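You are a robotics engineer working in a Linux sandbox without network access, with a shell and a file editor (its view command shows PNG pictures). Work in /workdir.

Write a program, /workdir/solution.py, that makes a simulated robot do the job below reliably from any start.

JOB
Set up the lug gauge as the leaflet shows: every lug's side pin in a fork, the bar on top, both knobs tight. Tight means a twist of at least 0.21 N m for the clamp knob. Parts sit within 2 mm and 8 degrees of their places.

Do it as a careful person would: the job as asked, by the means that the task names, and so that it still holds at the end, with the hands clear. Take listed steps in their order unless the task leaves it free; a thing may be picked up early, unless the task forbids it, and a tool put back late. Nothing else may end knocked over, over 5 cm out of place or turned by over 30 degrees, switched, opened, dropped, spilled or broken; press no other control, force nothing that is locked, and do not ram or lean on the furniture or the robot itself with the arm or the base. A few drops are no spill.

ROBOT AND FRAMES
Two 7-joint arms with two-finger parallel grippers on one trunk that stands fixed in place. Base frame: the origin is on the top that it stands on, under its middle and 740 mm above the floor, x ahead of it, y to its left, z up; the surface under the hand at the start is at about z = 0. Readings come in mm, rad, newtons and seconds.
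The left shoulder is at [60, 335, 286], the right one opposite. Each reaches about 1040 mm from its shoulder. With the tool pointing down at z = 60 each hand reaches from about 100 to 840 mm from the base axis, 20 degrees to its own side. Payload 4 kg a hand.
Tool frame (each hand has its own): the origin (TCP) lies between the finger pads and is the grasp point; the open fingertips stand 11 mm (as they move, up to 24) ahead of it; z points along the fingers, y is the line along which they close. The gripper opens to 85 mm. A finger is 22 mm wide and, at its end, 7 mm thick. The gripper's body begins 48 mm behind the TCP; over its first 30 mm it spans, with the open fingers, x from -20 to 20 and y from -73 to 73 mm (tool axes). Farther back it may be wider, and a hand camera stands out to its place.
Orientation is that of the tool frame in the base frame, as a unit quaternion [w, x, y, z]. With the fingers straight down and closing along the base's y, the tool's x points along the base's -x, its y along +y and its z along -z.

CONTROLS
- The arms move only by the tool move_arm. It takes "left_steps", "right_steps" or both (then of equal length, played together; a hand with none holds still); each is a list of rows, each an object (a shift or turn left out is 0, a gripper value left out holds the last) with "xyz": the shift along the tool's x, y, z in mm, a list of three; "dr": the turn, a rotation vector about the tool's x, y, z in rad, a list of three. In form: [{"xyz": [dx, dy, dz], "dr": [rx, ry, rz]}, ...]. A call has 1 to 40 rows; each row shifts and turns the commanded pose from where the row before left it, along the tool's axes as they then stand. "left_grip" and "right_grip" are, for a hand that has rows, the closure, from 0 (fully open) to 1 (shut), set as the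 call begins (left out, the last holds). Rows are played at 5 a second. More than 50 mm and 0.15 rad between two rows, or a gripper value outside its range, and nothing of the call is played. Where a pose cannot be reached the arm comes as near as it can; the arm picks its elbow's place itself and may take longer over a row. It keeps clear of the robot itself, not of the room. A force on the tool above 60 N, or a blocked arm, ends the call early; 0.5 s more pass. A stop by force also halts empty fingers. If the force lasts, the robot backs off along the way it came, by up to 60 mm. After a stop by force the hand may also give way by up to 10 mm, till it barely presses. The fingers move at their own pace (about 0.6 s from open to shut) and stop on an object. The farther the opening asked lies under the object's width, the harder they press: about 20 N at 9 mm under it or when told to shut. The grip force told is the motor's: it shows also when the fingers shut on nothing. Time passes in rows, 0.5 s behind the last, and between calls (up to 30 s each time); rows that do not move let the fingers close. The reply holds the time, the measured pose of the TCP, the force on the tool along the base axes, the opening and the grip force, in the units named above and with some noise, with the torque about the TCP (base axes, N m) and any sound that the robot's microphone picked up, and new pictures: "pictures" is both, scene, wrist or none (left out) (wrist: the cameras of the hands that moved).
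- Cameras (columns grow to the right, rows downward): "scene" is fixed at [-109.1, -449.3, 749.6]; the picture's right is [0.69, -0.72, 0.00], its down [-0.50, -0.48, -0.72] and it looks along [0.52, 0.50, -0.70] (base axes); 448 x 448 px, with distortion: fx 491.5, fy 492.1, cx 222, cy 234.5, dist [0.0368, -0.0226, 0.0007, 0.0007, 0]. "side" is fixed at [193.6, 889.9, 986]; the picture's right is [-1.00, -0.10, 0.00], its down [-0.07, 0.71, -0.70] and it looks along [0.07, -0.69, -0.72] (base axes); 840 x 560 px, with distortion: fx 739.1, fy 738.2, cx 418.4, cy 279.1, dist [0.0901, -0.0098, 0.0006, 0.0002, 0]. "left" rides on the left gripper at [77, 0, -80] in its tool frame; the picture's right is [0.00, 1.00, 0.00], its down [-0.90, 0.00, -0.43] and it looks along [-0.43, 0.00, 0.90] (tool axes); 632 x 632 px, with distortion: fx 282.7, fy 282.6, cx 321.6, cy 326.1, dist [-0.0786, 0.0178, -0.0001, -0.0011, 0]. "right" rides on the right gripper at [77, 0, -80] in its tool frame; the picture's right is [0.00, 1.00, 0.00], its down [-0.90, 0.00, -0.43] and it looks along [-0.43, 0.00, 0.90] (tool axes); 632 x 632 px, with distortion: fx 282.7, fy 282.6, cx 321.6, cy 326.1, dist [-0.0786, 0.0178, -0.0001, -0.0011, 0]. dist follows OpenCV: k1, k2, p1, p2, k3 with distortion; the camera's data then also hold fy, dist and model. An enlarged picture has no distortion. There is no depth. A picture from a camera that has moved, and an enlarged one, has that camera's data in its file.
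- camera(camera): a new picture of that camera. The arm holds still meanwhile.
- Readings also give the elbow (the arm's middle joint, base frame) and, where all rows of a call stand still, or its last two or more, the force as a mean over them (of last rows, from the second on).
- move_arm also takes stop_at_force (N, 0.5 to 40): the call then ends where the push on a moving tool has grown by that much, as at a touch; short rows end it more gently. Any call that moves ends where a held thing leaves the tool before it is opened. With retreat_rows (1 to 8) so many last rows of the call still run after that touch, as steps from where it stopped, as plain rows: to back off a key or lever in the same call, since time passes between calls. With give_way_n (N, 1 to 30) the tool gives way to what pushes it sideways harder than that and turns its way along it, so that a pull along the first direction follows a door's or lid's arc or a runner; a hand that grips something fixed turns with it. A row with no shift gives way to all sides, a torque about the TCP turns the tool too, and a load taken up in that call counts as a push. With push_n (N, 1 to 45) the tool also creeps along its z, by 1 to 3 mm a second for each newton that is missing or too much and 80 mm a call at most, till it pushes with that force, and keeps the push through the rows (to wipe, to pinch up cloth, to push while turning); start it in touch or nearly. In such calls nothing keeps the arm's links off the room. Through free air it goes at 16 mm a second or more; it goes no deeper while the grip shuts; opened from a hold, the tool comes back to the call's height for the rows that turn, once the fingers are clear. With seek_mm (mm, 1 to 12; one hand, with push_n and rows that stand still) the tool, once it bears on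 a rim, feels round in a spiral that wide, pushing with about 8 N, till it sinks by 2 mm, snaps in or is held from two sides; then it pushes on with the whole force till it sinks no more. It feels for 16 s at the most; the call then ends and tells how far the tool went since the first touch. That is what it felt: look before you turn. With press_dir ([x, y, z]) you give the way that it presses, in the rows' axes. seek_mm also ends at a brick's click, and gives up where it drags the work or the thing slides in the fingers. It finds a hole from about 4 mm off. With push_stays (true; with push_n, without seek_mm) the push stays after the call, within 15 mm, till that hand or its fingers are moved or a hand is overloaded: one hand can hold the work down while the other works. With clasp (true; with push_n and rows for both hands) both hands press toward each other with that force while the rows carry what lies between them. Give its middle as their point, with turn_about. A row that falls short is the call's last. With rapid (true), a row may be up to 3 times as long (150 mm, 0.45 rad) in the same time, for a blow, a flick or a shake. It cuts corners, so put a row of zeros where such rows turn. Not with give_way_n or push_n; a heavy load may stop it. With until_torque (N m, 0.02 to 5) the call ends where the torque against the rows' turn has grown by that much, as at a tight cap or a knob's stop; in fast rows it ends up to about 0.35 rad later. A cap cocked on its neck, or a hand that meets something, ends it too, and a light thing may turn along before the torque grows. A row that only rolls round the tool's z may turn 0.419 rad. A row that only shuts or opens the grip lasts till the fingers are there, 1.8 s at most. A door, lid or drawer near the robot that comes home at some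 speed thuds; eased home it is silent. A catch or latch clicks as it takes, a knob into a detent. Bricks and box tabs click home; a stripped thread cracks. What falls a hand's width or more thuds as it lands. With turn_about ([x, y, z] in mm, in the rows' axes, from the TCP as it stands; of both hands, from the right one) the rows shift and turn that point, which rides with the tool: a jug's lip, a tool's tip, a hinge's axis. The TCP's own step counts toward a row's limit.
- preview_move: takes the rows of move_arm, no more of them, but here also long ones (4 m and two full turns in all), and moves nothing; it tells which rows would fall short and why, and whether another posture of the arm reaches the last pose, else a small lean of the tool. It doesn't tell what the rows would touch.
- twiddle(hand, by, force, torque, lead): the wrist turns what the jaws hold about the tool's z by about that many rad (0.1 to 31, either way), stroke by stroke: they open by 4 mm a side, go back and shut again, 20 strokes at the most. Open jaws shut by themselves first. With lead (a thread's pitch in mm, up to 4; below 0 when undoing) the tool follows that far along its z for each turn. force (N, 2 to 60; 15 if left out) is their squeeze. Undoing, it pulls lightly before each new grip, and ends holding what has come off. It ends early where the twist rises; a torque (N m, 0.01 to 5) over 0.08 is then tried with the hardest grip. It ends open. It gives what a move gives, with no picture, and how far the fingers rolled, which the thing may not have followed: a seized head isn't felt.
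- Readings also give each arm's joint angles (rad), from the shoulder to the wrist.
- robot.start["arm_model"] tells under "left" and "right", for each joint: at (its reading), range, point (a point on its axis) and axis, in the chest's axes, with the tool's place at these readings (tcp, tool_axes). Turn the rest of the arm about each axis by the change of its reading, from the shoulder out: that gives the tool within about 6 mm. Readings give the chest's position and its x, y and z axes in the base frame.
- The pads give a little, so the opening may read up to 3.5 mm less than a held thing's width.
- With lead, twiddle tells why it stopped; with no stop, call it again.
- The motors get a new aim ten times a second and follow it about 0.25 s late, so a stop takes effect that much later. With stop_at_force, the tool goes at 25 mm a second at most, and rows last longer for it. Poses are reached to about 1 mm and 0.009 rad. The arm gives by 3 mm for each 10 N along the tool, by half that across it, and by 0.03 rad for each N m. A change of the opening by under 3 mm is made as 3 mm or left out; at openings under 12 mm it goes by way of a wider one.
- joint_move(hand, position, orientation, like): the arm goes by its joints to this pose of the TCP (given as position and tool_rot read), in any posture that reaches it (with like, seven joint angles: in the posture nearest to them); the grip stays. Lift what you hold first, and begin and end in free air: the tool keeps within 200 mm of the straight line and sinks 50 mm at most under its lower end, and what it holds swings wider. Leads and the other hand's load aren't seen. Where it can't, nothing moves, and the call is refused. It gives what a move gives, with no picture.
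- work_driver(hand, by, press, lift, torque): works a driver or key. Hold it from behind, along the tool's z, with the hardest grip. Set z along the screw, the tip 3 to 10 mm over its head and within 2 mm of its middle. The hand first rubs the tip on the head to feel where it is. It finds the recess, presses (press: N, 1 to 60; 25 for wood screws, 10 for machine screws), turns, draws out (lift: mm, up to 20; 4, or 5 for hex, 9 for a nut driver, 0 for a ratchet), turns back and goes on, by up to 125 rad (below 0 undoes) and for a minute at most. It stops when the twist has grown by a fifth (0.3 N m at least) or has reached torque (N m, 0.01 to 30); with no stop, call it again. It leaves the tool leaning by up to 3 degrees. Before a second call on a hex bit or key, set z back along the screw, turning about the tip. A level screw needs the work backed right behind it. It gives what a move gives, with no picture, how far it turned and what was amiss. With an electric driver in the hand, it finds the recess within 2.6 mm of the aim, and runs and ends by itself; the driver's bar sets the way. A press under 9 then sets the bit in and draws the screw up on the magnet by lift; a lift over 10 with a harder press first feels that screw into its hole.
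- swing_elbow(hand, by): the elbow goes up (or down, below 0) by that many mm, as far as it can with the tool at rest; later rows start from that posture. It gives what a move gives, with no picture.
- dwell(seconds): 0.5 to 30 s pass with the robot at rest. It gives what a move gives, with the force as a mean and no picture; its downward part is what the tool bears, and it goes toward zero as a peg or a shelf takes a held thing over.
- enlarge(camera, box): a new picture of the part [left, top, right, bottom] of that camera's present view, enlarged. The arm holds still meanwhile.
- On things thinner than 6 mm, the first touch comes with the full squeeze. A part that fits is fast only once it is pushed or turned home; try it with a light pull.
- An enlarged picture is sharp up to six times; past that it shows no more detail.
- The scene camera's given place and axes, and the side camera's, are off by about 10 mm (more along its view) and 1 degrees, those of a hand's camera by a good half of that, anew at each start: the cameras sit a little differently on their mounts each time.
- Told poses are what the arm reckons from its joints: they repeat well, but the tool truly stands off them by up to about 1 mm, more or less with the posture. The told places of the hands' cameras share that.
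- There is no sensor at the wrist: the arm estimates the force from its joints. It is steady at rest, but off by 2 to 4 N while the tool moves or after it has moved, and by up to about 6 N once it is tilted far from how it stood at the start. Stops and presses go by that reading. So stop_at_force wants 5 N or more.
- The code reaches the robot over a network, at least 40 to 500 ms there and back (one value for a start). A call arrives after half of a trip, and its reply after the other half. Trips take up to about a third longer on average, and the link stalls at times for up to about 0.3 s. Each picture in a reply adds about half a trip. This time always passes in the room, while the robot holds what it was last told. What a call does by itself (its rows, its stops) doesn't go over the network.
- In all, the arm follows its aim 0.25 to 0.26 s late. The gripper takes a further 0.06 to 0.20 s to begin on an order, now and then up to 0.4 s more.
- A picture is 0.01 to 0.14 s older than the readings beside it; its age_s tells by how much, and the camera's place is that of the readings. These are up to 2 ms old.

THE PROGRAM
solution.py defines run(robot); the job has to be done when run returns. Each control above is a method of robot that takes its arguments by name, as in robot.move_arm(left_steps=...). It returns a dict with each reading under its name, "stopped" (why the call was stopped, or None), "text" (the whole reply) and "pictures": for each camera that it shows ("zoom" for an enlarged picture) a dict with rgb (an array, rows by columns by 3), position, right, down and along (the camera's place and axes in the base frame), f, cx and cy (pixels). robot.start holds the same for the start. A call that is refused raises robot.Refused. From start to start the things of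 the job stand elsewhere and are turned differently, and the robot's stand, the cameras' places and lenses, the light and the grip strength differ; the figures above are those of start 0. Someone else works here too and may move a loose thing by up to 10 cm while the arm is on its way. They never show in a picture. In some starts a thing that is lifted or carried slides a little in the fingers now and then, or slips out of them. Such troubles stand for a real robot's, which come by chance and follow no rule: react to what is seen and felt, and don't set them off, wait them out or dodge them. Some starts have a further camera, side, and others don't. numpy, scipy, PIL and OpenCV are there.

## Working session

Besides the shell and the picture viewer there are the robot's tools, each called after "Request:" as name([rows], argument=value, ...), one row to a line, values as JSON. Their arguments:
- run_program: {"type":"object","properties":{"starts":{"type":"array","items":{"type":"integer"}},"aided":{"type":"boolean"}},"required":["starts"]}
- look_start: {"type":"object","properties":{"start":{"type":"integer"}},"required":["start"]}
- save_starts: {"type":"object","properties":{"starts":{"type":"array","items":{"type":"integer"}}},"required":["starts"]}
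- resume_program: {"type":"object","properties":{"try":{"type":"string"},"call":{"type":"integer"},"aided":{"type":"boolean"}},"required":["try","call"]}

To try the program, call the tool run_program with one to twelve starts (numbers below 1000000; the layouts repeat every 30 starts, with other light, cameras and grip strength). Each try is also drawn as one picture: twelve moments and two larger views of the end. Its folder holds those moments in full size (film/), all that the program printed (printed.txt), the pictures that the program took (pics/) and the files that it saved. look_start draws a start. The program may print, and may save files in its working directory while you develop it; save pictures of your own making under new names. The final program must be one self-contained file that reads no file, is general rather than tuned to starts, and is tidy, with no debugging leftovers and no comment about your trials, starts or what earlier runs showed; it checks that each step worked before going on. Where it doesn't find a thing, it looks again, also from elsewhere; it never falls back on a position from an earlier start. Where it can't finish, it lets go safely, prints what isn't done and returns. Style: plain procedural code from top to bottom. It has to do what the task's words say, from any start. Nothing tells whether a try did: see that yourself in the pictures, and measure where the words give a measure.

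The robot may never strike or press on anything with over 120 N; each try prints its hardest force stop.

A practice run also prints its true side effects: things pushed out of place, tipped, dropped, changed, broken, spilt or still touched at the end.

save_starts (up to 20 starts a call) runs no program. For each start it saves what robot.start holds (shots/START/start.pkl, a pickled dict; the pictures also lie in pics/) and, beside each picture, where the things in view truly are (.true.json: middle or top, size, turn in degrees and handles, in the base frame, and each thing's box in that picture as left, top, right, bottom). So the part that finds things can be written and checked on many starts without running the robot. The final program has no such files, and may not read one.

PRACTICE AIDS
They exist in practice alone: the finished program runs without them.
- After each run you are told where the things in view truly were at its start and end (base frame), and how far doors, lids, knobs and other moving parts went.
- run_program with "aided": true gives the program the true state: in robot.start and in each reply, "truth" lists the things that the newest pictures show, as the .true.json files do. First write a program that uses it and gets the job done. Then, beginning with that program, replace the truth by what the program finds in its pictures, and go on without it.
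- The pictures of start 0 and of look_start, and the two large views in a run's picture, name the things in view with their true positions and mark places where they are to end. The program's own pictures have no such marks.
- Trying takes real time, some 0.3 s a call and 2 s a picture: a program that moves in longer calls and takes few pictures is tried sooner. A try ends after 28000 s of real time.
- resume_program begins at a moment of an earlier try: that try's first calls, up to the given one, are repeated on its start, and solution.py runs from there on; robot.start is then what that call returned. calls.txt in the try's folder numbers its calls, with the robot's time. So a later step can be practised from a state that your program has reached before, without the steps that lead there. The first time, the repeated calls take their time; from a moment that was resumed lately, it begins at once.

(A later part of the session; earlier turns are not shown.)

Request:
run_program(starts=[12,13,14,15,16,17,18,19,20], aided=true)

```text
start 12: the program ran to its end; ended at 86 s after 67 calls; force stops 0; side effects: none; picture: runs/010_start12/film.png
truly, at the start (base frame, mm): gauge base middle [335.0, 30.0, 42.0], turned -90.0 degrees; plated lug middle [263.0, 6.0, 18.0], turned 87.0 degrees; plated lug middle [322.0, 235.0, 22.0], turned -160.0 degrees; plated lug middle [262.0, 235.0, 22.0], turned 174.0 degrees; nest block middle [200.0, 102.0, 20.0], turned 151.0 degrees; plated lug middle [422.0, -163.0, 18.0], turned 119.0 degrees; plated lug middle [266.0, -181.0, 22.0], turned 152.0 degrees; plated lug middle [261.0, -67.0, 18.0], turned -161.0 degrees; nest block middle [157.0, -147.0, 17.0], turned 89.0 degrees; gauge bar middle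 [422.0, 30.0, 23.0], turned -90.0 degrees; clamp knob middle [424.0, 331.0, 18.0], turned 44.0 degrees; clamp knob middle [370.0, -309.0, 12.0], turned -130.0 degrees; gauge leaflet middle [570.0, 30.0, 133.0], turned -90.0 degrees; gauge kit board middle [310.0, 30.0, 9.0], turned -90.0 degrees; white tray middle [555.0, 580.0, 15.0], turned -90.0 degrees
truly, at the end (base frame, mm): gauge base middle [335.0, 30.0, 42.0], turned -90.0 degrees; plated lug middle [263.0, 6.0, 18.0], turned 87.0 degrees; plated lug middle [322.0, 235.0, 22.0], turned -160.0 degrees; plated lug middle [262.0, 235.0, 22.0], turned 174.0 degrees; nest block middle [200.0, 102.0, 20.0], turned 151.0 degrees; plated lug middle [422.0, -163.0, 18.0], turned 119.0 degrees; plated lug middle [266.0, -181.0, 22.0], turned 152.0 degrees; plated lug middle [261.0, -67.0, 18.0], turned -161.0 degrees; nest block middle [157.0, -147.0, 17.0], turned 89.0 degrees; gauge bar middle [422.0, 30.0, 23.0], turned -90.0 degrees; clamp knob middle [424.0, 331.0, 18.0], turned 44.0 degrees; clamp knob middle [370.0, -309.0, 12.0], turned -130.0 degrees; gauge kit board middle [310.0, 30.0, 9.0], turned -90.0 degrees; gauge leaflet middle [570.0, 30.0, 133.0], turned -90.0 degrees; white tray middle [555.0, 580.0, 15.0], turned -90.0 degrees

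start 13: the program ran to its end; ended at 74 s after 65 calls; force stops 0; side effects: none; picture: runs/010_start13/film.png
truly, at the start (base frame, mm): gauge base middle [329.0, 78.0, 42.0], turned -91.0 degrees; plated lug middle [441.0, 266.0, 18.0], turned 66.0 degrees; plated lug middle [381.0, 255.0, 22.0], turned 24.0 degrees; plated lug middle [260.0, 229.0, 18.0], turned 55.0 degrees; nest block middle [174.0, 259.0, 20.0], turned 57.0 degrees; plated lug middle [422.0, -135.0, 18.0], turned -23.0 degrees; plated lug middle [276.0, -130.0, 22.0], turned -129.0 degrees; plated lug middle [261.0, -25.0, 18.0], turned 89.0 degrees; nest block middle [161.0, -38.0, 20.0], turned 57.0 degrees; gauge bar middle [416.0, 77.0, 23.0], turned -91.0 degrees; clamp knob middle [268.0, 408.0, 18.0], turned -78.0 degrees; clamp knob middle [236.0, -184.0, 18.0], turned 11.0 degrees; gauge leaflet middle [570.0, 80.0, 133.0], turned -90.0 degrees; gauge kit board middle [304.0, 78.0, 9.0], turned -91.0 degrees; white tray middle [555.0, 630.0, 15.0], turned -90.0 degrees
truly, at the end (base frame, mm): gauge base middle [329.0, 78.0, 42.0], turned -91.0 degrees; plated lug middle [441.0, 266.0, 18.0], turned 66.0 degrees; plated lug middle [381.0, 255.0, 22.0], turned 24.0 degrees; plated lug middle [260.0, 229.0, 18.0], turned 55.0 degrees; nest block middle [174.0, 259.0, 20.0], turned 57.0 degrees; plated lug middle [422.0, -135.0, 18.0], turned -23.0 degrees; plated lug middle [276.0, -130.0, 22.0], turned -129.0 degrees; plated lug middle [261.0, -25.0, 18.0], turned 89.0 degrees; nest block middle [161.0, -38.0, 20.0], turned 57.0 degrees; gauge bar middle [416.0, 77.0, 23.0], turned -91.0 degrees; clamp knob middle [268.0, 408.0, 18.0], turned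 -78.0 degrees; clamp knob middle [236.0, -184.0, 18.0], turned 11.0 degrees; gauge kit board middle [304.0, 78.0, 9.0], turned -91.0 degrees; gauge leaflet middle [570.0, 80.0, 133.0], turned -90.0 degrees; white tray middle [555.0, 630.0, 15.0], turned -90.0 degrees

start 14: the program ran to its end; ended at 78 s after 66 calls; force stops 0; side effects: none; picture: runs/010_start14/film.png
truly, at the start (base frame, mm): gauge base middle [320.0, 140.0, 42.0], turned -90.0 degrees; plated lug middle [372.0, 345.0, 22.0], turned 166.0 degrees; plated lug middle [310.0, 313.0, 21.0], turned 162.0 degrees; plated lug middle [247.0, 345.0, 22.0], turned 174.0 degrees; nest block middle [179.0, 292.0, 20.0], turned 176.0 degrees; plated lug middle [335.0, -42.0, 19.0], turned 120.0 degrees; plated lug middle [283.0, -55.0, 22.0], turned -84.0 degrees; plated lug middle [418.0, -59.0, 18.0], turned -87.0 degrees; nest block middle [200.0, 3.0, 20.0], turned 53.0 degrees; gauge bar middle [407.0, 140.0, 23.0], turned -90.0 degrees; clamp knob middle [349.0, 451.0, 18.0], turned -62.0 degrees; clamp knob middle [308.0, -232.0, 8.0], turned -111.0 degrees; gauge leaflet middle [571.0, 117.0, 133.0], turned -89.0 degrees; white tray middle [555.0, 680.0, 15.0], turned -90.0 degrees; gauge kit board middle [295.0, 140.0, 9.0], turned -90.0 degrees
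truly, at the end (base frame, mm): gauge base middle [320.0, 140.0, 42.0], turned -90.0 degrees; plated lug middle [372.0, 345.0, 22.0], turned 166.0 degrees; plated lug middle [310.0, 313.0, 21.0], turned 162.0 degrees; plated lug middle [247.0, 345.0, 22.0], turned 174.0 degrees; nest block middle [179.0, 292.0, 20.0], turned 176.0 degrees; plated lug middle [335.0, -42.0, 19.0], turned 120.0 degrees; plated lug middle [283.0, -55.0, 22.0], turned -84.0 degrees; plated lug middle [418.0, -59.0, 18.0], turned -87.0 degrees; nest block middle [200.0, 3.0, 20.0], turned 53.0 degrees; gauge bar middle [407.0, 140.0, 23.0], turned -90.0 degrees; clamp knob middle [349.0, 451.0, 18.0], turned -62.0 degrees; clamp knob middle [308.0, -232.0, 8.0], turned -111.0 degrees; gauge kit board middle [295.0, 140.0, 9.0], turned -90.0 degrees; gauge leaflet middle [571.0, 117.0, 133.0], turned -89.0 degrees; white tray middle [555.0, 680.0, 15.0], turned -90.0 degrees

start 15: the program ran to its end; ended at 73 s after 64 calls; force stops 0; side effects: none; picture: runs/010_start15/film.png
truly, at the start (base frame, mm): gauge base middle [385.0, -20.0, 42.0], turned -90.0 degrees; plated lug middle [436.0, 185.0, 22.0], turned 166.0 degrees; plated lug middle [372.0, 185.0, 22.0], turned -160.0 degrees; plated lug middle [312.0, 185.0, 22.0], turned 174.0 degrees; nest block middle [206.0, 92.0, 18.0], turned 6.0 degrees; plated lug middle [463.0, -210.0, 21.0], turned -142.0 degrees; plated lug middle [313.0, -177.0, 18.0], turned 84.0 degrees; plated lug middle [391.0, -218.0, 22.0], turned -18.0 degrees; nest block middle [277.0, -95.0, 20.0], turned -90.0 degrees; gauge bar middle [472.0, -20.0, 23.0], turned -90.0 degrees; clamp knob middle [288.0, 278.0, 18.0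], turned -50.0 degrees; clamp knob middle [400.0, -334.0, 18.0], turned 167.0 degrees; gauge leaflet middle [620.0, -20.0, 133.0], turned -90.0 degrees; gauge kit board middle [360.0, -20.0, 9.0], turned -90.0 degrees
truly, at the end (base frame, mm): gauge base middle [385.0, -20.0, 42.0], turned -90.0 degrees; plated lug middle [436.0, 185.0, 22.0], turned 166.0 degrees; plated lug middle [372.0, 185.0, 22.0], turned -160.0 degrees; plated lug middle [312.0, 185.0, 22.0], turned 174.0 degrees; nest block middle [206.0, 92.0, 18.0], turned 6.0 degrees; plated lug middle [463.0, -210.0, 21.0], turned -142.0 degrees; plated lug middle [313.0, -177.0, 18.0], turned 84.0 degrees; plated lug middle [391.0, -218.0, 22.0], turned -18.0 degrees; nest block middle [277.0, -95.0, 20.0], turned -90.0 degrees; gauge bar middle [472.0, -20.0, 23.0], turned -90.0 degrees; clamp knob middle [288.0, 278.0, 18.0], turned -50.0 degrees; clamp knob middle [400.0, -334.0, 18.0], turned 167.0 degrees; gauge kit board middle [360.0, -20.0, 9.0], turned -90.0 degrees; gauge leaflet middle [620.0, -20.0, 133.0], turned -90.0 degrees; white tray middle [605.0, 530.0, 15.0], turned -90.0 degrees

start 16: the program ran to its end; ended at 77 s after 65 calls; force stops 0; side effects: none; picture: runs/010_start16/film.png
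truly, at the start (base frame, mm): gauge base middle [331.0, 19.0, 42.0], turned -90.0 degrees; plated lug middle [412.0, 234.0, 22.0], turned 14.0 degrees; plated lug middle [319.0, 224.0, 22.0], turned -160.0 degrees; plated lug middle [250.0, 34.0, 18.0], turned -126.0 degrees; nest block middle [160.0, 224.0, 18.0], turned -96.0 degrees; plated lug middle [433.0, -172.0, 18.0], turned -36.0 degrees; plated lug middle [316.0, -186.0, 22.0], turned 160.0 degrees; plated lug middle [241.0, -150.0, 22.0], turned 164.0 degrees; nest block middle [227.0, -23.0, 20.0], turned -180.0 degrees; gauge bar middle [418.0, 18.0, 23.0], turned -90.0 degrees; clamp knob middle [290.0, 302.0, 18.0], turned -74.0 degrees; clamp knob middle [323.0, -236.0, 18.0], turned -58.0 degrees; gauge leaflet middle [573.0, 38.0, 133.0], turned -92.0 degrees; gauge kit board middle [306.0, 19.0, 9.0], turned -90.0 degrees; yellow cloth middle [319.0, -502.0, 18.0], its own corners [[252.0, -436.0, 1.0], [216.0, -521.0, 21.0], [419.0, -531.0, 3.0], [354.0, -400.0, 1.0]], 34% lying open
truly, at the end (base frame, mm): gauge base middle [331.0, 19.0, 42.0], turned -90.0 degrees; plated lug middle [412.0, 234.0, 22.0], turned 14.0 degrees; plated lug middle [319.0, 224.0, 22.0], turned -160.0 degrees; plated lug middle [250.0, 34.0, 18.0], turned -126.0 degrees; nest block middle [160.0, 224.0, 18.0], turned -96.0 degrees; plated lug middle [433.0, -172.0, 18.0], turned -36.0 degrees; plated lug middle [316.0, -186.0, 22.0], turned 160.0 degrees; plated lug middle [241.0, -150.0, 22.0], turned 164.0 degrees; nest block middle [227.0, -23.0, 20.0], turned -180.0 degrees; gauge bar middle [418.0, 18.0, 23.0], turned -90.0 degrees; clamp knob middle [290.0, 302.0, 18.0], turned -74.0 degrees; clamp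 knob middle [323.0, -236.0, 18.0], turned -58.0 degrees; gauge kit board middle [306.0, 19.0, 9.0], turned -90.0 degrees; gauge leaflet middle [573.0, 38.0, 133.0], turned -92.0 degrees; white tray middle [555.0, 580.0, 15.0], turned -90.0 degrees

start 17: the program ran to its end; ended at 79 s after 64 calls; force stops 0; side effects: none; picture: runs/010_start17/film.png
truly, at the start (base frame, mm): gauge base middle [385.0, -20.0, 42.0], turned -90.0 degrees; plated lug middle [468.0, 164.0, 21.0], turned 167.0 degrees; plated lug middle [411.0, 199.0, 22.0], turned 145.0 degrees; plated lug middle [336.0, 157.0, 20.0], turned -133.0 degrees; nest block middle [278.0, 55.0, 20.0], turned -90.0 degrees; plated lug middle [436.0, -210.0, 22.0], turned 124.0 degrees; plated lug middle [301.0, -190.0, 22.0], turned 165.0 degrees; plated lug middle [487.0, -236.0, 18.0], turned 116.0 degrees; nest block middle [254.0, -51.0, 20.0], turned -2.0 degrees; gauge bar middle [472.0, -20.0, 23.0], turned -90.0 degrees; clamp knob middle [360.0, 296.0, 18.0], turned 12.0 degrees; clamp knob middle [410.0, -287.0, 18.0], turned 172.0 degrees; gauge leaflet middle [623.0, -85.0, 133.0], turned -89.0 degrees; gauge kit board middle [360.0, -20.0, 9.0], turned -90.0 degrees
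truly, at the end (base frame, mm): gauge base middle [385.0, -20.0, 42.0], turned -90.0 degrees; plated lug middle [468.0, 164.0, 21.0], turned 167.0 degrees; plated lug middle [411.0, 199.0, 22.0], turned 145.0 degrees; plated lug middle [336.0, 157.0, 20.0], turned -133.0 degrees; nest block middle [278.0, 55.0, 20.0], turned -90.0 degrees; plated lug middle [436.0, -210.0, 22.0], turned 124.0 degrees; plated lug middle [301.0, -190.0, 22.0], turned 165.0 degrees; plated lug middle [487.0, -236.0, 18.0], turned 116.0 degrees; nest block middle [254.0, -51.0, 20.0], turned -2.0 degrees; gauge bar middle [472.0, -20.0, 23.0], turned -90.0 degrees; clamp knob middle [360.0, 296.0, 18.0], turned 12.0 degrees; clamp knob middle [410.0, -287.0, 18.0], turned 172.0 degrees; gauge kit board middle [360.0, -20.0, 9.0], turned -90.0 degrees; gauge leaflet middle [623.0, -85.0, 133.0], turned -89.0 degrees; white tray middle [605.0, 530.0, 15.0], turned -90.0 degrees

start 18: the program ran to its end; ended at 83 s after 68 calls; force stops 0; side effects: none; picture: runs/010_start18/film.png
truly, at the start (base frame, mm): gauge base middle [285.0, 80.0, 42.0], turned -90.0 degrees; plated lug middle [205.0, 122.0, 18.0], turned 62.0 degrees; plated lug middle [394.0, 259.0, 18.0], turned 129.0 degrees; plated lug middle [212.0, 285.0, 22.0], turned 174.0 degrees; nest block middle [112.0, 217.0, 19.0], turned -39.0 degrees; plated lug middle [390.0, -140.0, 18.0], turned -120.0 degrees; plated lug middle [345.0, -109.0, 22.0], turned -91.0 degrees; plated lug middle [196.0, -87.0, 18.0], turned 177.0 degrees; nest block middle [167.0, 18.0, 20.0], turned 158.0 degrees; gauge bar middle [372.0, 80.0, 23.0], turned -90.0 degrees; clamp knob middle [270.0, 441.0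, 8.0], turned -142.0 degrees; clamp knob middle [332.0, -239.0, 18.0], turned 155.0 degrees; gauge leaflet middle [532.0, 31.0, 133.0], turned -90.0 degrees; gauge kit board middle [260.0, 80.0, 9.0], turned -90.0 degrees; white tray middle [505.0, 630.0, 15.0], turned -90.0 degrees
truly, at the end (base frame, mm): gauge base middle [285.0, 80.0, 42.0], turned -90.0 degrees; plated lug middle [205.0, 122.0, 18.0], turned 62.0 degrees; plated lug middle [394.0, 259.0, 18.0], turned 129.0 degrees; plated lug middle [212.0, 285.0, 22.0], turned 174.0 degrees; nest block middle [112.0, 217.0, 19.0], turned -39.0 degrees; plated lug middle [390.0, -140.0, 18.0], turned -120.0 degrees; plated lug middle [345.0, -109.0, 22.0], turned -91.0 degrees; plated lug middle [196.0, -87.0, 18.0], turned 177.0 degrees; nest block middle [167.0, 18.0, 20.0], turned 158.0 degrees; gauge bar middle [372.0, 80.0, 23.0], turned -90.0 degrees; clamp knob middle [270.0, 441.0, 8.0], turned -142.0 degrees; clamp knob middle [332.0, -239.0, 18.0], turned 155.0 degrees; gauge leaflet middle [532.0, 31.0, 133.0], turned -90.0 degrees; gauge kit board middle [260.0, 80.0, 9.0], turned -90.0 degrees; white tray middle [505.0, 630.0, 15.0], turned -90.0 degrees

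start 19: the program ran to its end; ended at 92 s after 65 calls; force stops 0; side effects: none; picture: runs/010_start19/film.png
truly, at the start (base frame, mm): gauge base middle [337.0, 33.0, 42.0], turned -89.0 degrees; plated lug middle [389.0, 213.0, 22.0], turned 29.0 degrees; plated lug middle [322.0, 237.0, 22.0], turned -159.0 degrees; plated lug middle [271.0, 202.0, 21.0], turned 98.0 degrees; nest block middle [179.0, 202.0, 20.0], turned -75.0 degrees; plated lug middle [269.0, -43.0, 18.0], turned 165.0 degrees; plated lug middle [404.0, -176.0, 22.0], turned 35.0 degrees; plated lug middle [308.0, -158.0, 22.0], turned 127.0 degrees; nest block middle [199.0, -65.0, 20.0], turned 90.0 degrees; gauge bar middle [424.0, 34.0, 23.0], turned -89.0 degrees; clamp knob middle [388.0, 299.0, 18.0], turned -145.0 degrees; clamp knob middle [311.0, -214.0, 18.0], turned 120.0 degrees; gauge leaflet middle [570.0, 30.0, 133.0], turned -90.0 degrees; gauge kit board middle [312.0, 33.0, 9.0], turned -89.0 degrees
truly, at the end (base frame, mm): gauge base middle [337.0, 33.0, 42.0], turned -89.0 degrees; plated lug middle [389.0, 213.0, 22.0], turned 29.0 degrees; plated lug middle [322.0, 237.0, 22.0], turned -159.0 degrees; plated lug middle [271.0, 202.0, 21.0], turned 98.0 degrees; nest block middle [179.0, 202.0, 20.0], turned -75.0 degrees; plated lug middle [269.0, -43.0, 18.0], turned 165.0 degrees; plated lug middle [404.0, -176.0, 22.0], turned 35.0 degrees; plated lug middle [308.0, -158.0, 22.0], turned 127.0 degrees; nest block middle [199.0, -65.0, 20.0], turned 90.0 degrees; gauge bar middle [424.0, 34.0, 23.0], turned -89.0 degrees; clamp knob middle [388.0, 299.0, 18.0], turned -145.0 degrees; clamp knob middle [311.0, -214.0, 18.0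], turned 120.0 degrees; gauge kit board middle [312.0, 33.0, 9.0], turned -89.0 degrees; gauge leaflet middle [570.0, 30.0, 133.0], turned -90.0 degrees; white tray middle [555.0, 580.0, 15.0], turned -90.0 degrees

start 20: the program ran to its end; ended at 95 s after 64 calls; force stops 0; side effects: none; picture: runs/010_start20/film.png
truly, at the start (base frame, mm): gauge base middle [335.0, -70.0, 42.0], turned -90.0 degrees; plated lug middle [386.0, 135.0, 22.0], turned 166.0 degrees; plated lug middle [322.0, 135.0, 22.0], turned -160.0 degrees; plated lug middle [430.0, 115.0, 18.0], turned -169.0 degrees; nest block middle [171.0, 128.0, 20.0], turned 13.0 degrees; plated lug middle [362.0, -269.0, 24.0], turned 6.0 degrees; plated lug middle [254.0, -73.0, 18.0], turned 180.0 degrees; plated lug middle [424.0, -248.0, 18.0], turned 141.0 degrees; nest block middle [234.0, -164.0, 20.0], turned -59.0 degrees; gauge bar middle [422.0, -70.0, 23.0], turned -90.0 degrees; clamp knob middle [339.0, 285.0, 8.0], turned 146.0 degrees; clamp knob middle [279.0, -346.0, 18.0], turned 99.0 degrees; gauge leaflet middle [571.0, -72.0, 133.0], turned -91.0 degrees; gauge kit board middle [310.0, -70.0, 9.0], turned -90.0 degrees
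truly, at the end (base frame, mm): gauge base middle [335.0, -70.0, 42.0], turned -90.0 degrees; plated lug middle [386.0, 135.0, 22.0], turned 166.0 degrees; plated lug middle [322.0, 135.0, 22.0], turned -160.0 degrees; plated lug middle [430.0, 115.0, 18.0], turned -169.0 degrees; nest block middle [171.0, 128.0, 20.0], turned 13.0 degrees; plated lug middle [362.0, -269.0, 24.0], turned 6.0 degrees; plated lug middle [254.0, -73.0, 18.0], turned 180.0 degrees; plated lug middle [424.0, -248.0, 18.0], turned 141.0 degrees; nest block middle [234.0, -164.0, 20.0], turned -59.0 degrees; gauge bar middle [422.0, -70.0, 23.0], turned -90.0 degrees; clamp knob middle [339.0, 285.0, 8.0], turned 146.0 degrees; clamp knob middle [279.0, -346.0, 18.0], turned 99.0 degrees; gauge kit board middle [310.0, -70.0, 9.0], turned -90.0 degrees; gauge leaflet middle [571.0, -72.0, 133.0], turned -91.0 degrees; white tray middle [555.0, 480.0, 15.0], turned -90.0 degrees
```

Request:
run_program(starts=[21,22,23,24,25,26,27,28,29], aided=true)

```text
start 21: the program ran to its end; ended at 82 s after 65 calls; force stops 0; side effects: none; picture: runs/011_start21/film.png
truly, at the start (base frame, mm): gauge base middle [335.0, 30.0, 42.0], turned -90.0 degrees; plated lug middle [246.0, 186.0, 18.0], turned -119.0 degrees; plated lug middle [322.0, 235.0, 22.0], turned -160.0 degrees; plated lug middle [434.0, 237.0, 18.0], turned -166.0 degrees; nest block middle [167.0, 149.0, 19.0], turned -99.0 degrees; plated lug middle [425.0, -155.0, 20.0], turned 83.0 degrees; plated lug middle [257.0, 70.0, 18.0], turned -82.0 degrees; plated lug middle [259.0, -113.0, 18.0], turned 90.0 degrees; nest block middle [171.0, -150.0, 20.0], turned 109.0 degrees; gauge bar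 middle [422.0, 30.0, 23.0], turned -90.0 degrees; clamp knob middle [250.0, 309.0, 18.0], turned 66.0 degrees; clamp knob middle [350.0, -294.0, 18.0], turned 92.0 degrees; gauge leaflet middle [570.0, 30.0, 133.0], turned -90.0 degrees; gauge kit board middle [310.0, 30.0, 9.0], turned -90.0 degrees; white tray middle [555.0, 580.0, 15.0], turned -90.0 degrees
truly, at the end (base frame, mm): gauge base middle [335.0, 30.0, 42.0], turned -90.0 degrees; plated lug middle [246.0, 186.0, 18.0], turned -119.0 degrees; plated lug middle [322.0, 235.0, 22.0], turned -160.0 degrees; plated lug middle [434.0, 237.0, 18.0], turned -166.0 degrees; nest block middle [167.0, 149.0, 19.0], turned -99.0 degrees; plated lug middle [425.0, -155.0, 20.0], turned 83.0 degrees; plated lug middle [257.0, 70.0, 18.0], turned -82.0 degrees; plated lug middle [259.0, -113.0, 18.0], turned 90.0 degrees; nest block middle [171.0, -150.0, 20.0], turned 109.0 degrees; gauge bar middle [422.0, 30.0, 23.0], turned -90.0 degrees; clamp knob middle [250.0, 309.0, 18.0], turned 66.0 degrees; clamp knob middle [350.0, -294.0, 18.0], turned 92.0 degrees; gauge kit board middle [310.0, 30.0, 9.0], turned -90.0 degrees; gauge leaflet middle [570.0, 30.0, 133.0], turned -90.0 degrees; white tray middle [555.0, 580.0, 15.0], turned -90.0 degrees

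start 22: the program ran to its end; ended at 72 s after 64 calls; force stops 0; side effects: none; picture: runs/011_start22/film.png
truly, at the start (base frame, mm): gauge base middle [285.0, 30.0, 42.0], turned -90.0 degrees; plated lug middle [202.0, 185.0, 18.0], turned 17.0 degrees; plated lug middle [386.0, 219.0, 18.0], turned 47.0 degrees; plated lug middle [273.0, 205.0, 22.0], turned -95.0 degrees; nest block middle [93.0, 179.0, 15.0], turned 80.0 degrees; plated lug middle [382.0, -140.0, 18.0], turned -88.0 degrees; plated lug middle [268.0, -145.0, 18.0], turned -178.0 degrees; plated lug middle [207.0, -131.0, 18.0], turned -142.0 degrees; nest block middle [125.0, -94.0, 20.0], turned 94.0 degrees; gauge bar middle [372.0, 30.0, 23.0], turned -90.0 degrees; clamp knob middle [379.0, 307.0, 18.0], turned 37.0 degrees; clamp knob middle [212.0, -220.0, 18.0], turned 38.0 degrees; gauge leaflet middle [522.0, 18.0, 133.0], turned -88.0 degrees; gauge kit board middle [260.0, 30.0, 9.0], turned -90.0 degrees
truly, at the end (base frame, mm): gauge base middle [285.0, 30.0, 42.0], turned -90.0 degrees; plated lug middle [202.0, 185.0, 18.0], turned 17.0 degrees; plated lug middle [386.0, 219.0, 18.0], turned 47.0 degrees; plated lug middle [273.0, 205.0, 22.0], turned -95.0 degrees; nest block middle [93.0, 179.0, 15.0], turned 80.0 degrees; plated lug middle [382.0, -140.0, 18.0], turned -88.0 degrees; plated lug middle [268.0, -145.0, 18.0], turned -178.0 degrees; plated lug middle [207.0, -131.0, 18.0], turned -142.0 degrees; nest block middle [125.0, -94.0, 20.0], turned 94.0 degrees; gauge bar middle [372.0, 30.0, 23.0], turned -90.0 degrees; clamp knob middle [379.0, 307.0, 18.0], turned 37.0 degrees; clamp knob middle [212.0, -220.0, 18.0], turned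 38.0 degrees; gauge leaflet middle [522.0, 18.0, 133.0], turned -88.0 degrees; gauge kit board middle [260.0, 30.0, 9.0], turned -90.0 degrees; white tray middle [505.0, 580.0, 15.0], turned -90.0 degrees

start 23: the program ran to its end; ended at 69 s after 63 calls; force stops 0; side effects: none; picture: runs/011_start23/film.png
truly, at the start (base frame, mm): gauge base middle [373.0, -7.0, 42.0], turned -93.0 degrees; plated lug middle [470.0, 196.0, 18.0], turned -144.0 degrees; plated lug middle [381.0, 185.0, 22.0], turned -106.0 degrees; plated lug middle [321.0, 179.0, 22.0], turned 61.0 degrees; nest block middle [225.0, 237.0, 20.0], turned -173.0 degrees; plated lug middle [449.0, -214.0, 20.0], turned -16.0 degrees; plated lug middle [345.0, -181.0, 22.0], turned 23.0 degrees; plated lug middle [290.0, -208.0, 22.0], turned -177.0 degrees; nest block middle [263.0, -32.0, 20.0], turned 70.0 degrees; gauge bar middle [460.0, -11.0, 23.0], turned -93.0 degrees; clamp knob middle [372.0, 306.0, 18.0], turned -23.0 degrees; clamp knob middle [443.0, -262.0, 18.0], turned 150.0 degrees; gauge leaflet middle [620.0, -20.0, 133.0], turned -90.0 degrees; gauge kit board middle [348.0, -5.0, 9.0], turned -93.0 degrees
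truly, at the end (base frame, mm): gauge base middle [373.0, -7.0, 42.0], turned -93.0 degrees; plated lug middle [470.0, 196.0, 18.0], turned -144.0 degrees; plated lug middle [381.0, 185.0, 22.0], turned -106.0 degrees; plated lug middle [321.0, 179.0, 22.0], turned 61.0 degrees; nest block middle [225.0, 237.0, 20.0], turned -173.0 degrees; plated lug middle [449.0, -214.0, 20.0], turned -16.0 degrees; plated lug middle [345.0, -181.0, 22.0], turned 23.0 degrees; plated lug middle [290.0, -208.0, 22.0], turned -177.0 degrees; nest block middle [263.0, -32.0, 20.0], turned 70.0 degrees; gauge bar middle [460.0, -11.0, 23.0], turned -93.0 degrees; clamp knob middle [372.0, 306.0, 18.0], turned -23.0 degrees; clamp knob middle [443.0, -262.0, 18.0], turned 150.0 degrees; gauge kit board middle [348.0, -5.0, 9.0], turned -93.0 degrees; gauge leaflet middle [620.0, -20.0, 133.0], turned -90.0 degrees; white tray middle [605.0, 530.0, 15.0], turned -90.0 degrees

start 24: the program ran to its end; ended at 89 s after 64 calls; force stops 0; side effects: none; picture: runs/011_start24/film.png
truly, at the start (base frame, mm): gauge base middle [335.0, 30.0, 42.0], turned -90.0 degrees; plated lug middle [374.0, 251.0, 22.0], turned -170.0 degrees; plated lug middle [260.0, 253.0, 22.0], turned 95.0 degrees; plated lug middle [259.0, 188.0, 18.0], turned 161.0 degrees; nest block middle [139.0, 143.0, 16.0], turned 140.0 degrees; plated lug middle [257.0, -129.0, 18.0], turned -94.0 degrees; plated lug middle [306.0, -182.0, 22.0], turned -5.0 degrees; plated lug middle [262.0, -175.0, 22.0], turned -174.0 degrees; nest block middle [196.0, -39.0, 20.0], turned -72.0 degrees; gauge bar middle [422.0, 30.0, 23.0], turned -90.0 degrees; clamp knob middle [432.0, 282.0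, 18.0], turned 42.0 degrees; clamp knob middle [350.0, -282.0, 18.0], turned -117.0 degrees; gauge leaflet middle [570.0, -1.0, 133.0], turned -89.0 degrees; gauge kit board middle [310.0, 30.0, 9.0], turned -90.0 degrees
truly, at the end (base frame, mm): gauge base middle [335.0, 30.0, 42.0], turned -90.0 degrees; plated lug middle [374.0, 251.0, 22.0], turned -170.0 degrees; plated lug middle [260.0, 253.0, 22.0], turned 95.0 degrees; plated lug middle [259.0, 188.0, 18.0], turned 161.0 degrees; nest block middle [139.0, 143.0, 16.0], turned 140.0 degrees; plated lug middle [257.0, -129.0, 18.0], turned -94.0 degrees; plated lug middle [306.0, -182.0, 22.0], turned -5.0 degrees; plated lug middle [262.0, -175.0, 22.0], turned -174.0 degrees; nest block middle [196.0, -39.0, 20.0], turned -72.0 degrees; gauge bar middle [422.0, 30.0, 23.0], turned -90.0 degrees; clamp knob middle [432.0, 282.0, 18.0], turned 42.0 degrees; clamp knob middle [350.0, -282.0, 18.0], turned -117.0 degrees; gauge kit board middle [310.0, 30.0, 9.0], turned -90.0 degrees; gauge leaflet middle [570.0, -1.0, 133.0], turned -89.0 degrees; white tray middle [555.0, 580.0, 15.0], turned -90.0 degrees

start 25: the program ran to its end; ended at 86 s after 65 calls; force stops 0; side effects: none; picture: runs/011_start25/film.png
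truly, at the start (base frame, mm): gauge base middle [335.0, 30.0, 42.0], turned -90.0 degrees; plated lug middle [260.0, 52.0, 18.0], turned 115.0 degrees; plated lug middle [267.0, 176.0, 18.0], turned -160.0 degrees; plated lug middle [262.0, 235.0, 22.0], turned 174.0 degrees; nest block middle [162.0, 143.0, 18.0], turned -80.0 degrees; plated lug middle [359.0, -171.0, 22.0], turned -82.0 degrees; plated lug middle [293.0, -194.0, 22.0], turned -146.0 degrees; plated lug middle [438.0, -156.0, 18.0], turned -111.0 degrees; nest block middle [190.0, -147.0, 20.0], turned -78.0 degrees; gauge bar middle [422.0, 30.0, 23.0], turned -90.0 degrees; clamp knob middle [358.0, 330.0, 18.0], turned -146.0 degrees; clamp knob middle [407.0, -296.0, 18.0], turned -89.0 degrees; gauge leaflet middle [573.0, 48.0, 133.0], turned -91.0 degrees; gauge kit board middle [310.0, 30.0, 9.0], turned -90.0 degrees; yellow cloth middle [319.0, -502.0, 18.0], its own corners [[252.0, -436.0, 1.0], [216.0, -521.0, 21.0], [419.0, -531.0, 3.0], [354.0, -400.0, 1.0]], 34% lying open
truly, at the end (base frame, mm): gauge base middle [335.0, 30.0, 42.0], turned -90.0 degrees; plated lug middle [260.0, 52.0, 18.0], turned 115.0 degrees; plated lug middle [267.0, 176.0, 18.0], turned -160.0 degrees; plated lug middle [262.0, 235.0, 22.0], turned 174.0 degrees; nest block middle [162.0, 143.0, 18.0], turned -80.0 degrees; plated lug middle [359.0, -171.0, 22.0], turned -82.0 degrees; plated lug middle [293.0, -194.0, 22.0], turned -146.0 degrees; plated lug middle [438.0, -156.0, 18.0], turned -111.0 degrees; nest block middle [190.0, -147.0, 20.0], turned -78.0 degrees; gauge bar middle [422.0, 30.0, 23.0], turned -90.0 degrees; clamp knob middle [358.0, 330.0, 18.0], turned -146.0 degrees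; clamp knob middle [407.0, -296.0, 18.0], turned -89.0 degrees; gauge kit board middle [310.0, 30.0, 9.0], turned -90.0 degrees; gauge leaflet middle [573.0, 48.0, 133.0], turned -91.0 degrees; white tray middle [555.0, 580.0, 15.0], turned -90.0 degrees

start 26: the program ran to its end; ended at 73 s after 66 calls; force stops 0; side effects: none; picture: runs/011_start26/film.png
truly, at the start (base frame, mm): gauge base middle [387.0, -8.0, 42.0], turned -90.0 degrees; plated lug middle [480.0, 192.0, 18.0], turned -73.0 degrees; plated lug middle [401.0, 181.0, 22.0], turned 44.0 degrees; plated lug middle [306.0, 174.0, 22.0], turned -107.0 degrees; nest block middle [253.0, 98.0, 20.0], turned 17.0 degrees; plated lug middle [426.0, -210.0, 22.0], turned -52.0 degrees; plated lug middle [482.0, -216.0, 18.0], turned -152.0 degrees; plated lug middle [367.0, -217.0, 22.0], turned -27.0 degrees; nest block middle [250.0, -33.0, 20.0], turned -38.0 degrees; gauge bar middle [474.0, -8.0, 23.0], turned -90.0 degrees; clamp knob middle [460.0, 261.0, 18.0], turned -102.0 degrees; clamp knob middle [404.0, -323.0, 18.0], turned -141.0 degrees; gauge leaflet middle [621.0, -77.0, 133.0], turned -89.0 degrees; gauge kit board middle [362.0, -8.0, 9.0], turned -90.0 degrees
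truly, at the end (base frame, mm): gauge base middle [387.0, -8.0, 42.0], turned -90.0 degrees; plated lug middle [480.0, 192.0, 18.0], turned -73.0 degrees; plated lug middle [401.0, 181.0, 22.0], turned 44.0 degrees; plated lug middle [306.0, 174.0, 22.0], turned -107.0 degrees; nest block middle [253.0, 98.0, 20.0], turned 17.0 degrees; plated lug middle [426.0, -210.0, 22.0], turned -52.0 degrees; plated lug middle [482.0, -216.0, 18.0], turned -152.0 degrees; plated lug middle [367.0, -217.0, 22.0], turned -27.0 degrees; nest block middle [250.0, -33.0, 20.0], turned -38.0 degrees; gauge bar middle [474.0, -8.0, 23.0], turned -90.0 degrees; clamp knob middle [460.0, 261.0, 18.0], turned -102.0 degrees; clamp knob middle [404.0, -323.0, 18.0], turned -141.0 degrees; gauge kit board middle [362.0, -8.0, 9.0], turned -90.0 degrees; gauge leaflet middle [621.0, -77.0, 133.0], turned -89.0 degrees; white tray middle [605.0, 530.0, 15.0], turned -90.0 degrees

start 27: the program ran to its end; ended at 79 s after 64 calls; force stops 0; side effects: none; picture: runs/011_start27/film.png
truly, at the start (base frame, mm): gauge base middle [382.0, -29.0, 42.0], turned -91.0 degrees; plated lug middle [298.0, 45.0, 18.0], turned -126.0 degrees; plated lug middle [482.0, 163.0, 18.0], turned -162.0 degrees; plated lug middle [386.0, 188.0, 22.0], turned 156.0 degrees; nest block middle [200.0, 129.0, 17.0], turned 118.0 degrees; plated lug middle [429.0, -235.0, 22.0], turned -167.0 degrees; plated lug middle [364.0, -233.0, 22.0], turned 159.0 degrees; plated lug middle [303.0, -249.0, 22.0], turned 154.0 degrees; nest block middle [232.0, -160.0, 20.0], turned 33.0 degrees; gauge bar middle [469.0, -31.0, 23.0], turned -91.0 degrees; clamp knob middle [310.0,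 259.0, 18.0], turned -127.0 degrees; clamp knob middle [321.0, -344.0, 18.0], turned -35.0 degrees; gauge leaflet middle [622.0, -3.0, 133.0], turned -89.0 degrees; gauge kit board middle [357.0, -28.0, 9.0], turned -91.0 degrees; yellow cloth middle [369.0, -552.0, 18.0], its own corners [[302.0, -486.0, 1.0], [266.0, -571.0, 21.0], [469.0, -581.0, 3.0], [404.0, -450.0, 1.0]], 34% lying open
truly, at the end (base frame, mm): gauge base middle [382.0, -29.0, 42.0], turned -91.0 degrees; plated lug middle [298.0, 45.0, 18.0], turned -126.0 degrees; plated lug middle [482.0, 163.0, 18.0], turned -162.0 degrees; plated lug middle [386.0, 188.0, 22.0], turned 156.0 degrees; nest block middle [200.0, 129.0, 17.0], turned 118.0 degrees; plated lug middle [429.0, -235.0, 22.0], turned -167.0 degrees; plated lug middle [364.0, -233.0, 22.0], turned 159.0 degrees; plated lug middle [303.0, -249.0, 22.0], turned 154.0 degrees; nest block middle [232.0, -160.0, 20.0], turned 33.0 degrees; gauge bar middle [469.0, -31.0, 23.0], turned -91.0 degrees; clamp knob middle [310.0, 259.0, 18.0], turned -127.0 degrees; clamp knob middle [321.0, -344.0, 18.0], turned -35.0 degrees; gauge kit board middle [357.0, -28.0, 9.0], turned -91.0 degrees; gauge leaflet middle [622.0, -3.0, 133.0], turned -89.0 degrees; white tray middle [605.0, 530.0, 15.0], turned -90.0 degrees

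start 28: the program ran to its end; ended at 72 s after 66 calls; force stops 0; side effects: none; picture: runs/011_start28/film.png
truly, at the start (base frame, mm): gauge base middle [338.0, 44.0, 42.0], turned -90.0 degrees; plated lug middle [390.0, 248.0, 22.0], turned 166.0 degrees; plated lug middle [326.0, 249.0, 22.0], turned -160.0 degrees; plated lug middle [273.0, 200.0, 18.0], turned -106.0 degrees; nest block middle [200.0, 190.0, 20.0], turned -81.0 degrees; plated lug middle [388.0, -161.0, 22.0], turned -166.0 degrees; plated lug middle [439.0, -169.0, 18.0], turned -67.0 degrees; plated lug middle [277.0, -128.0, 18.0], turned 170.0 degrees; nest block middle [202.0, -117.0, 20.0], turned 92.0 degrees; gauge bar middle [425.0, 44.0, 23.0], turned -90.0 degrees; clamp knob middle [376.0, 302.0, 18.0], turned 107.0 degrees; clamp knob middle [421.0, -254.0, 18.0], turned 116.0 degrees; gauge leaflet middle [578.0, 5.0, 133.0], turned -90.0 degrees; gauge kit board middle [313.0, 44.0, 9.0], turned -90.0 degrees
truly, at the end (base frame, mm): gauge base middle [338.0, 44.0, 42.0], turned -90.0 degrees; plated lug middle [390.0, 248.0, 22.0], turned 166.0 degrees; plated lug middle [326.0, 249.0, 22.0], turned -160.0 degrees; plated lug middle [273.0, 200.0, 18.0], turned -106.0 degrees; nest block middle [200.0, 190.0, 20.0], turned -81.0 degrees; plated lug middle [388.0, -161.0, 22.0], turned -166.0 degrees; plated lug middle [439.0, -169.0, 18.0], turned -67.0 degrees; plated lug middle [277.0, -128.0, 18.0], turned 170.0 degrees; nest block middle [202.0, -117.0, 20.0], turned 92.0 degrees; gauge bar middle [425.0, 44.0, 23.0], turned -90.0 degrees; clamp knob middle [376.0, 302.0, 18.0], turned 107.0 degrees; clamp knob middle [421.0, -254.0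, 18.0], turned 116.0 degrees; gauge kit board middle [313.0, 44.0, 9.0], turned -90.0 degrees; gauge leaflet middle [578.0, 5.0, 133.0], turned -90.0 degrees; white tray middle [555.0, 580.0, 15.0], turned -90.0 degrees

start 29: the program ran to its end; ended at 79 s after 65 calls; force stops 0; side effects: none; picture: runs/011_start29/film.png
truly, at the start (base frame, mm): gauge base middle [313.0, 23.0, 42.0], turned 87.0 degrees; plated lug middle [431.0, 212.0, 18.0], turned 100.0 degrees; plated lug middle [350.0, 227.0, 22.0], turned 137.0 degrees; plated lug middle [274.0, 205.0, 20.0], turned 116.0 degrees; nest block middle [167.0, 208.0, 18.0], turned 116.0 degrees; plated lug middle [353.0, -172.0, 22.0], turned -160.0 degrees; plated lug middle [435.0, -145.0, 18.0], turned 98.0 degrees; plated lug middle [271.0, -178.0, 22.0], turned -53.0 degrees; nest block middle [232.0, -36.0, 20.0], turned -90.0 degrees; gauge bar middle [427.0, 38.0, 23.0], turned -90.0 degrees; clamp knob middle [354.0, 292.0, 18.0], turned 54.0 degrees; clamp knob middle [381.0, -242.0, 18.0], turned 167.0 degrees; gauge leaflet middle [577.0, 52.0, 133.0], turned -91.0 degrees; gauge kit board middle [315.0, 38.0, 9.0], turned -90.0 degrees
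truly, at the end (base frame, mm): gauge base middle [313.0, 23.0, 42.0], turned 87.0 degrees; plated lug middle [431.0, 212.0, 18.0], turned 100.0 degrees; plated lug middle [350.0, 227.0, 22.0], turned 137.0 degrees; plated lug middle [274.0, 205.0, 20.0], turned 116.0 degrees; nest block middle [167.0, 208.0, 18.0], turned 116.0 degrees; plated lug middle [353.0, -172.0, 22.0], turned -160.0 degrees; plated lug middle [435.0, -145.0, 18.0], turned 98.0 degrees; plated lug middle [271.0, -178.0, 22.0], turned -53.0 degrees; nest block middle [232.0, -36.0, 20.0], turned -90.0 degrees; gauge bar middle [427.0, 38.0, 23.0], turned -90.0 degrees; clamp knob middle [354.0, 292.0, 18.0], turned 54.0 degrees; clamp knob middle [381.0, -242.0, 18.0], turned 167.0 degrees; gauge kit board middle [315.0, 38.0, 9.0], turned -90.0 degrees; gauge leaflet middle [577.0, 52.0, 133.0], turned -91.0 degrees; white tray middle [555.0, 580.0, 15.0], turned -90.0 degrees
```

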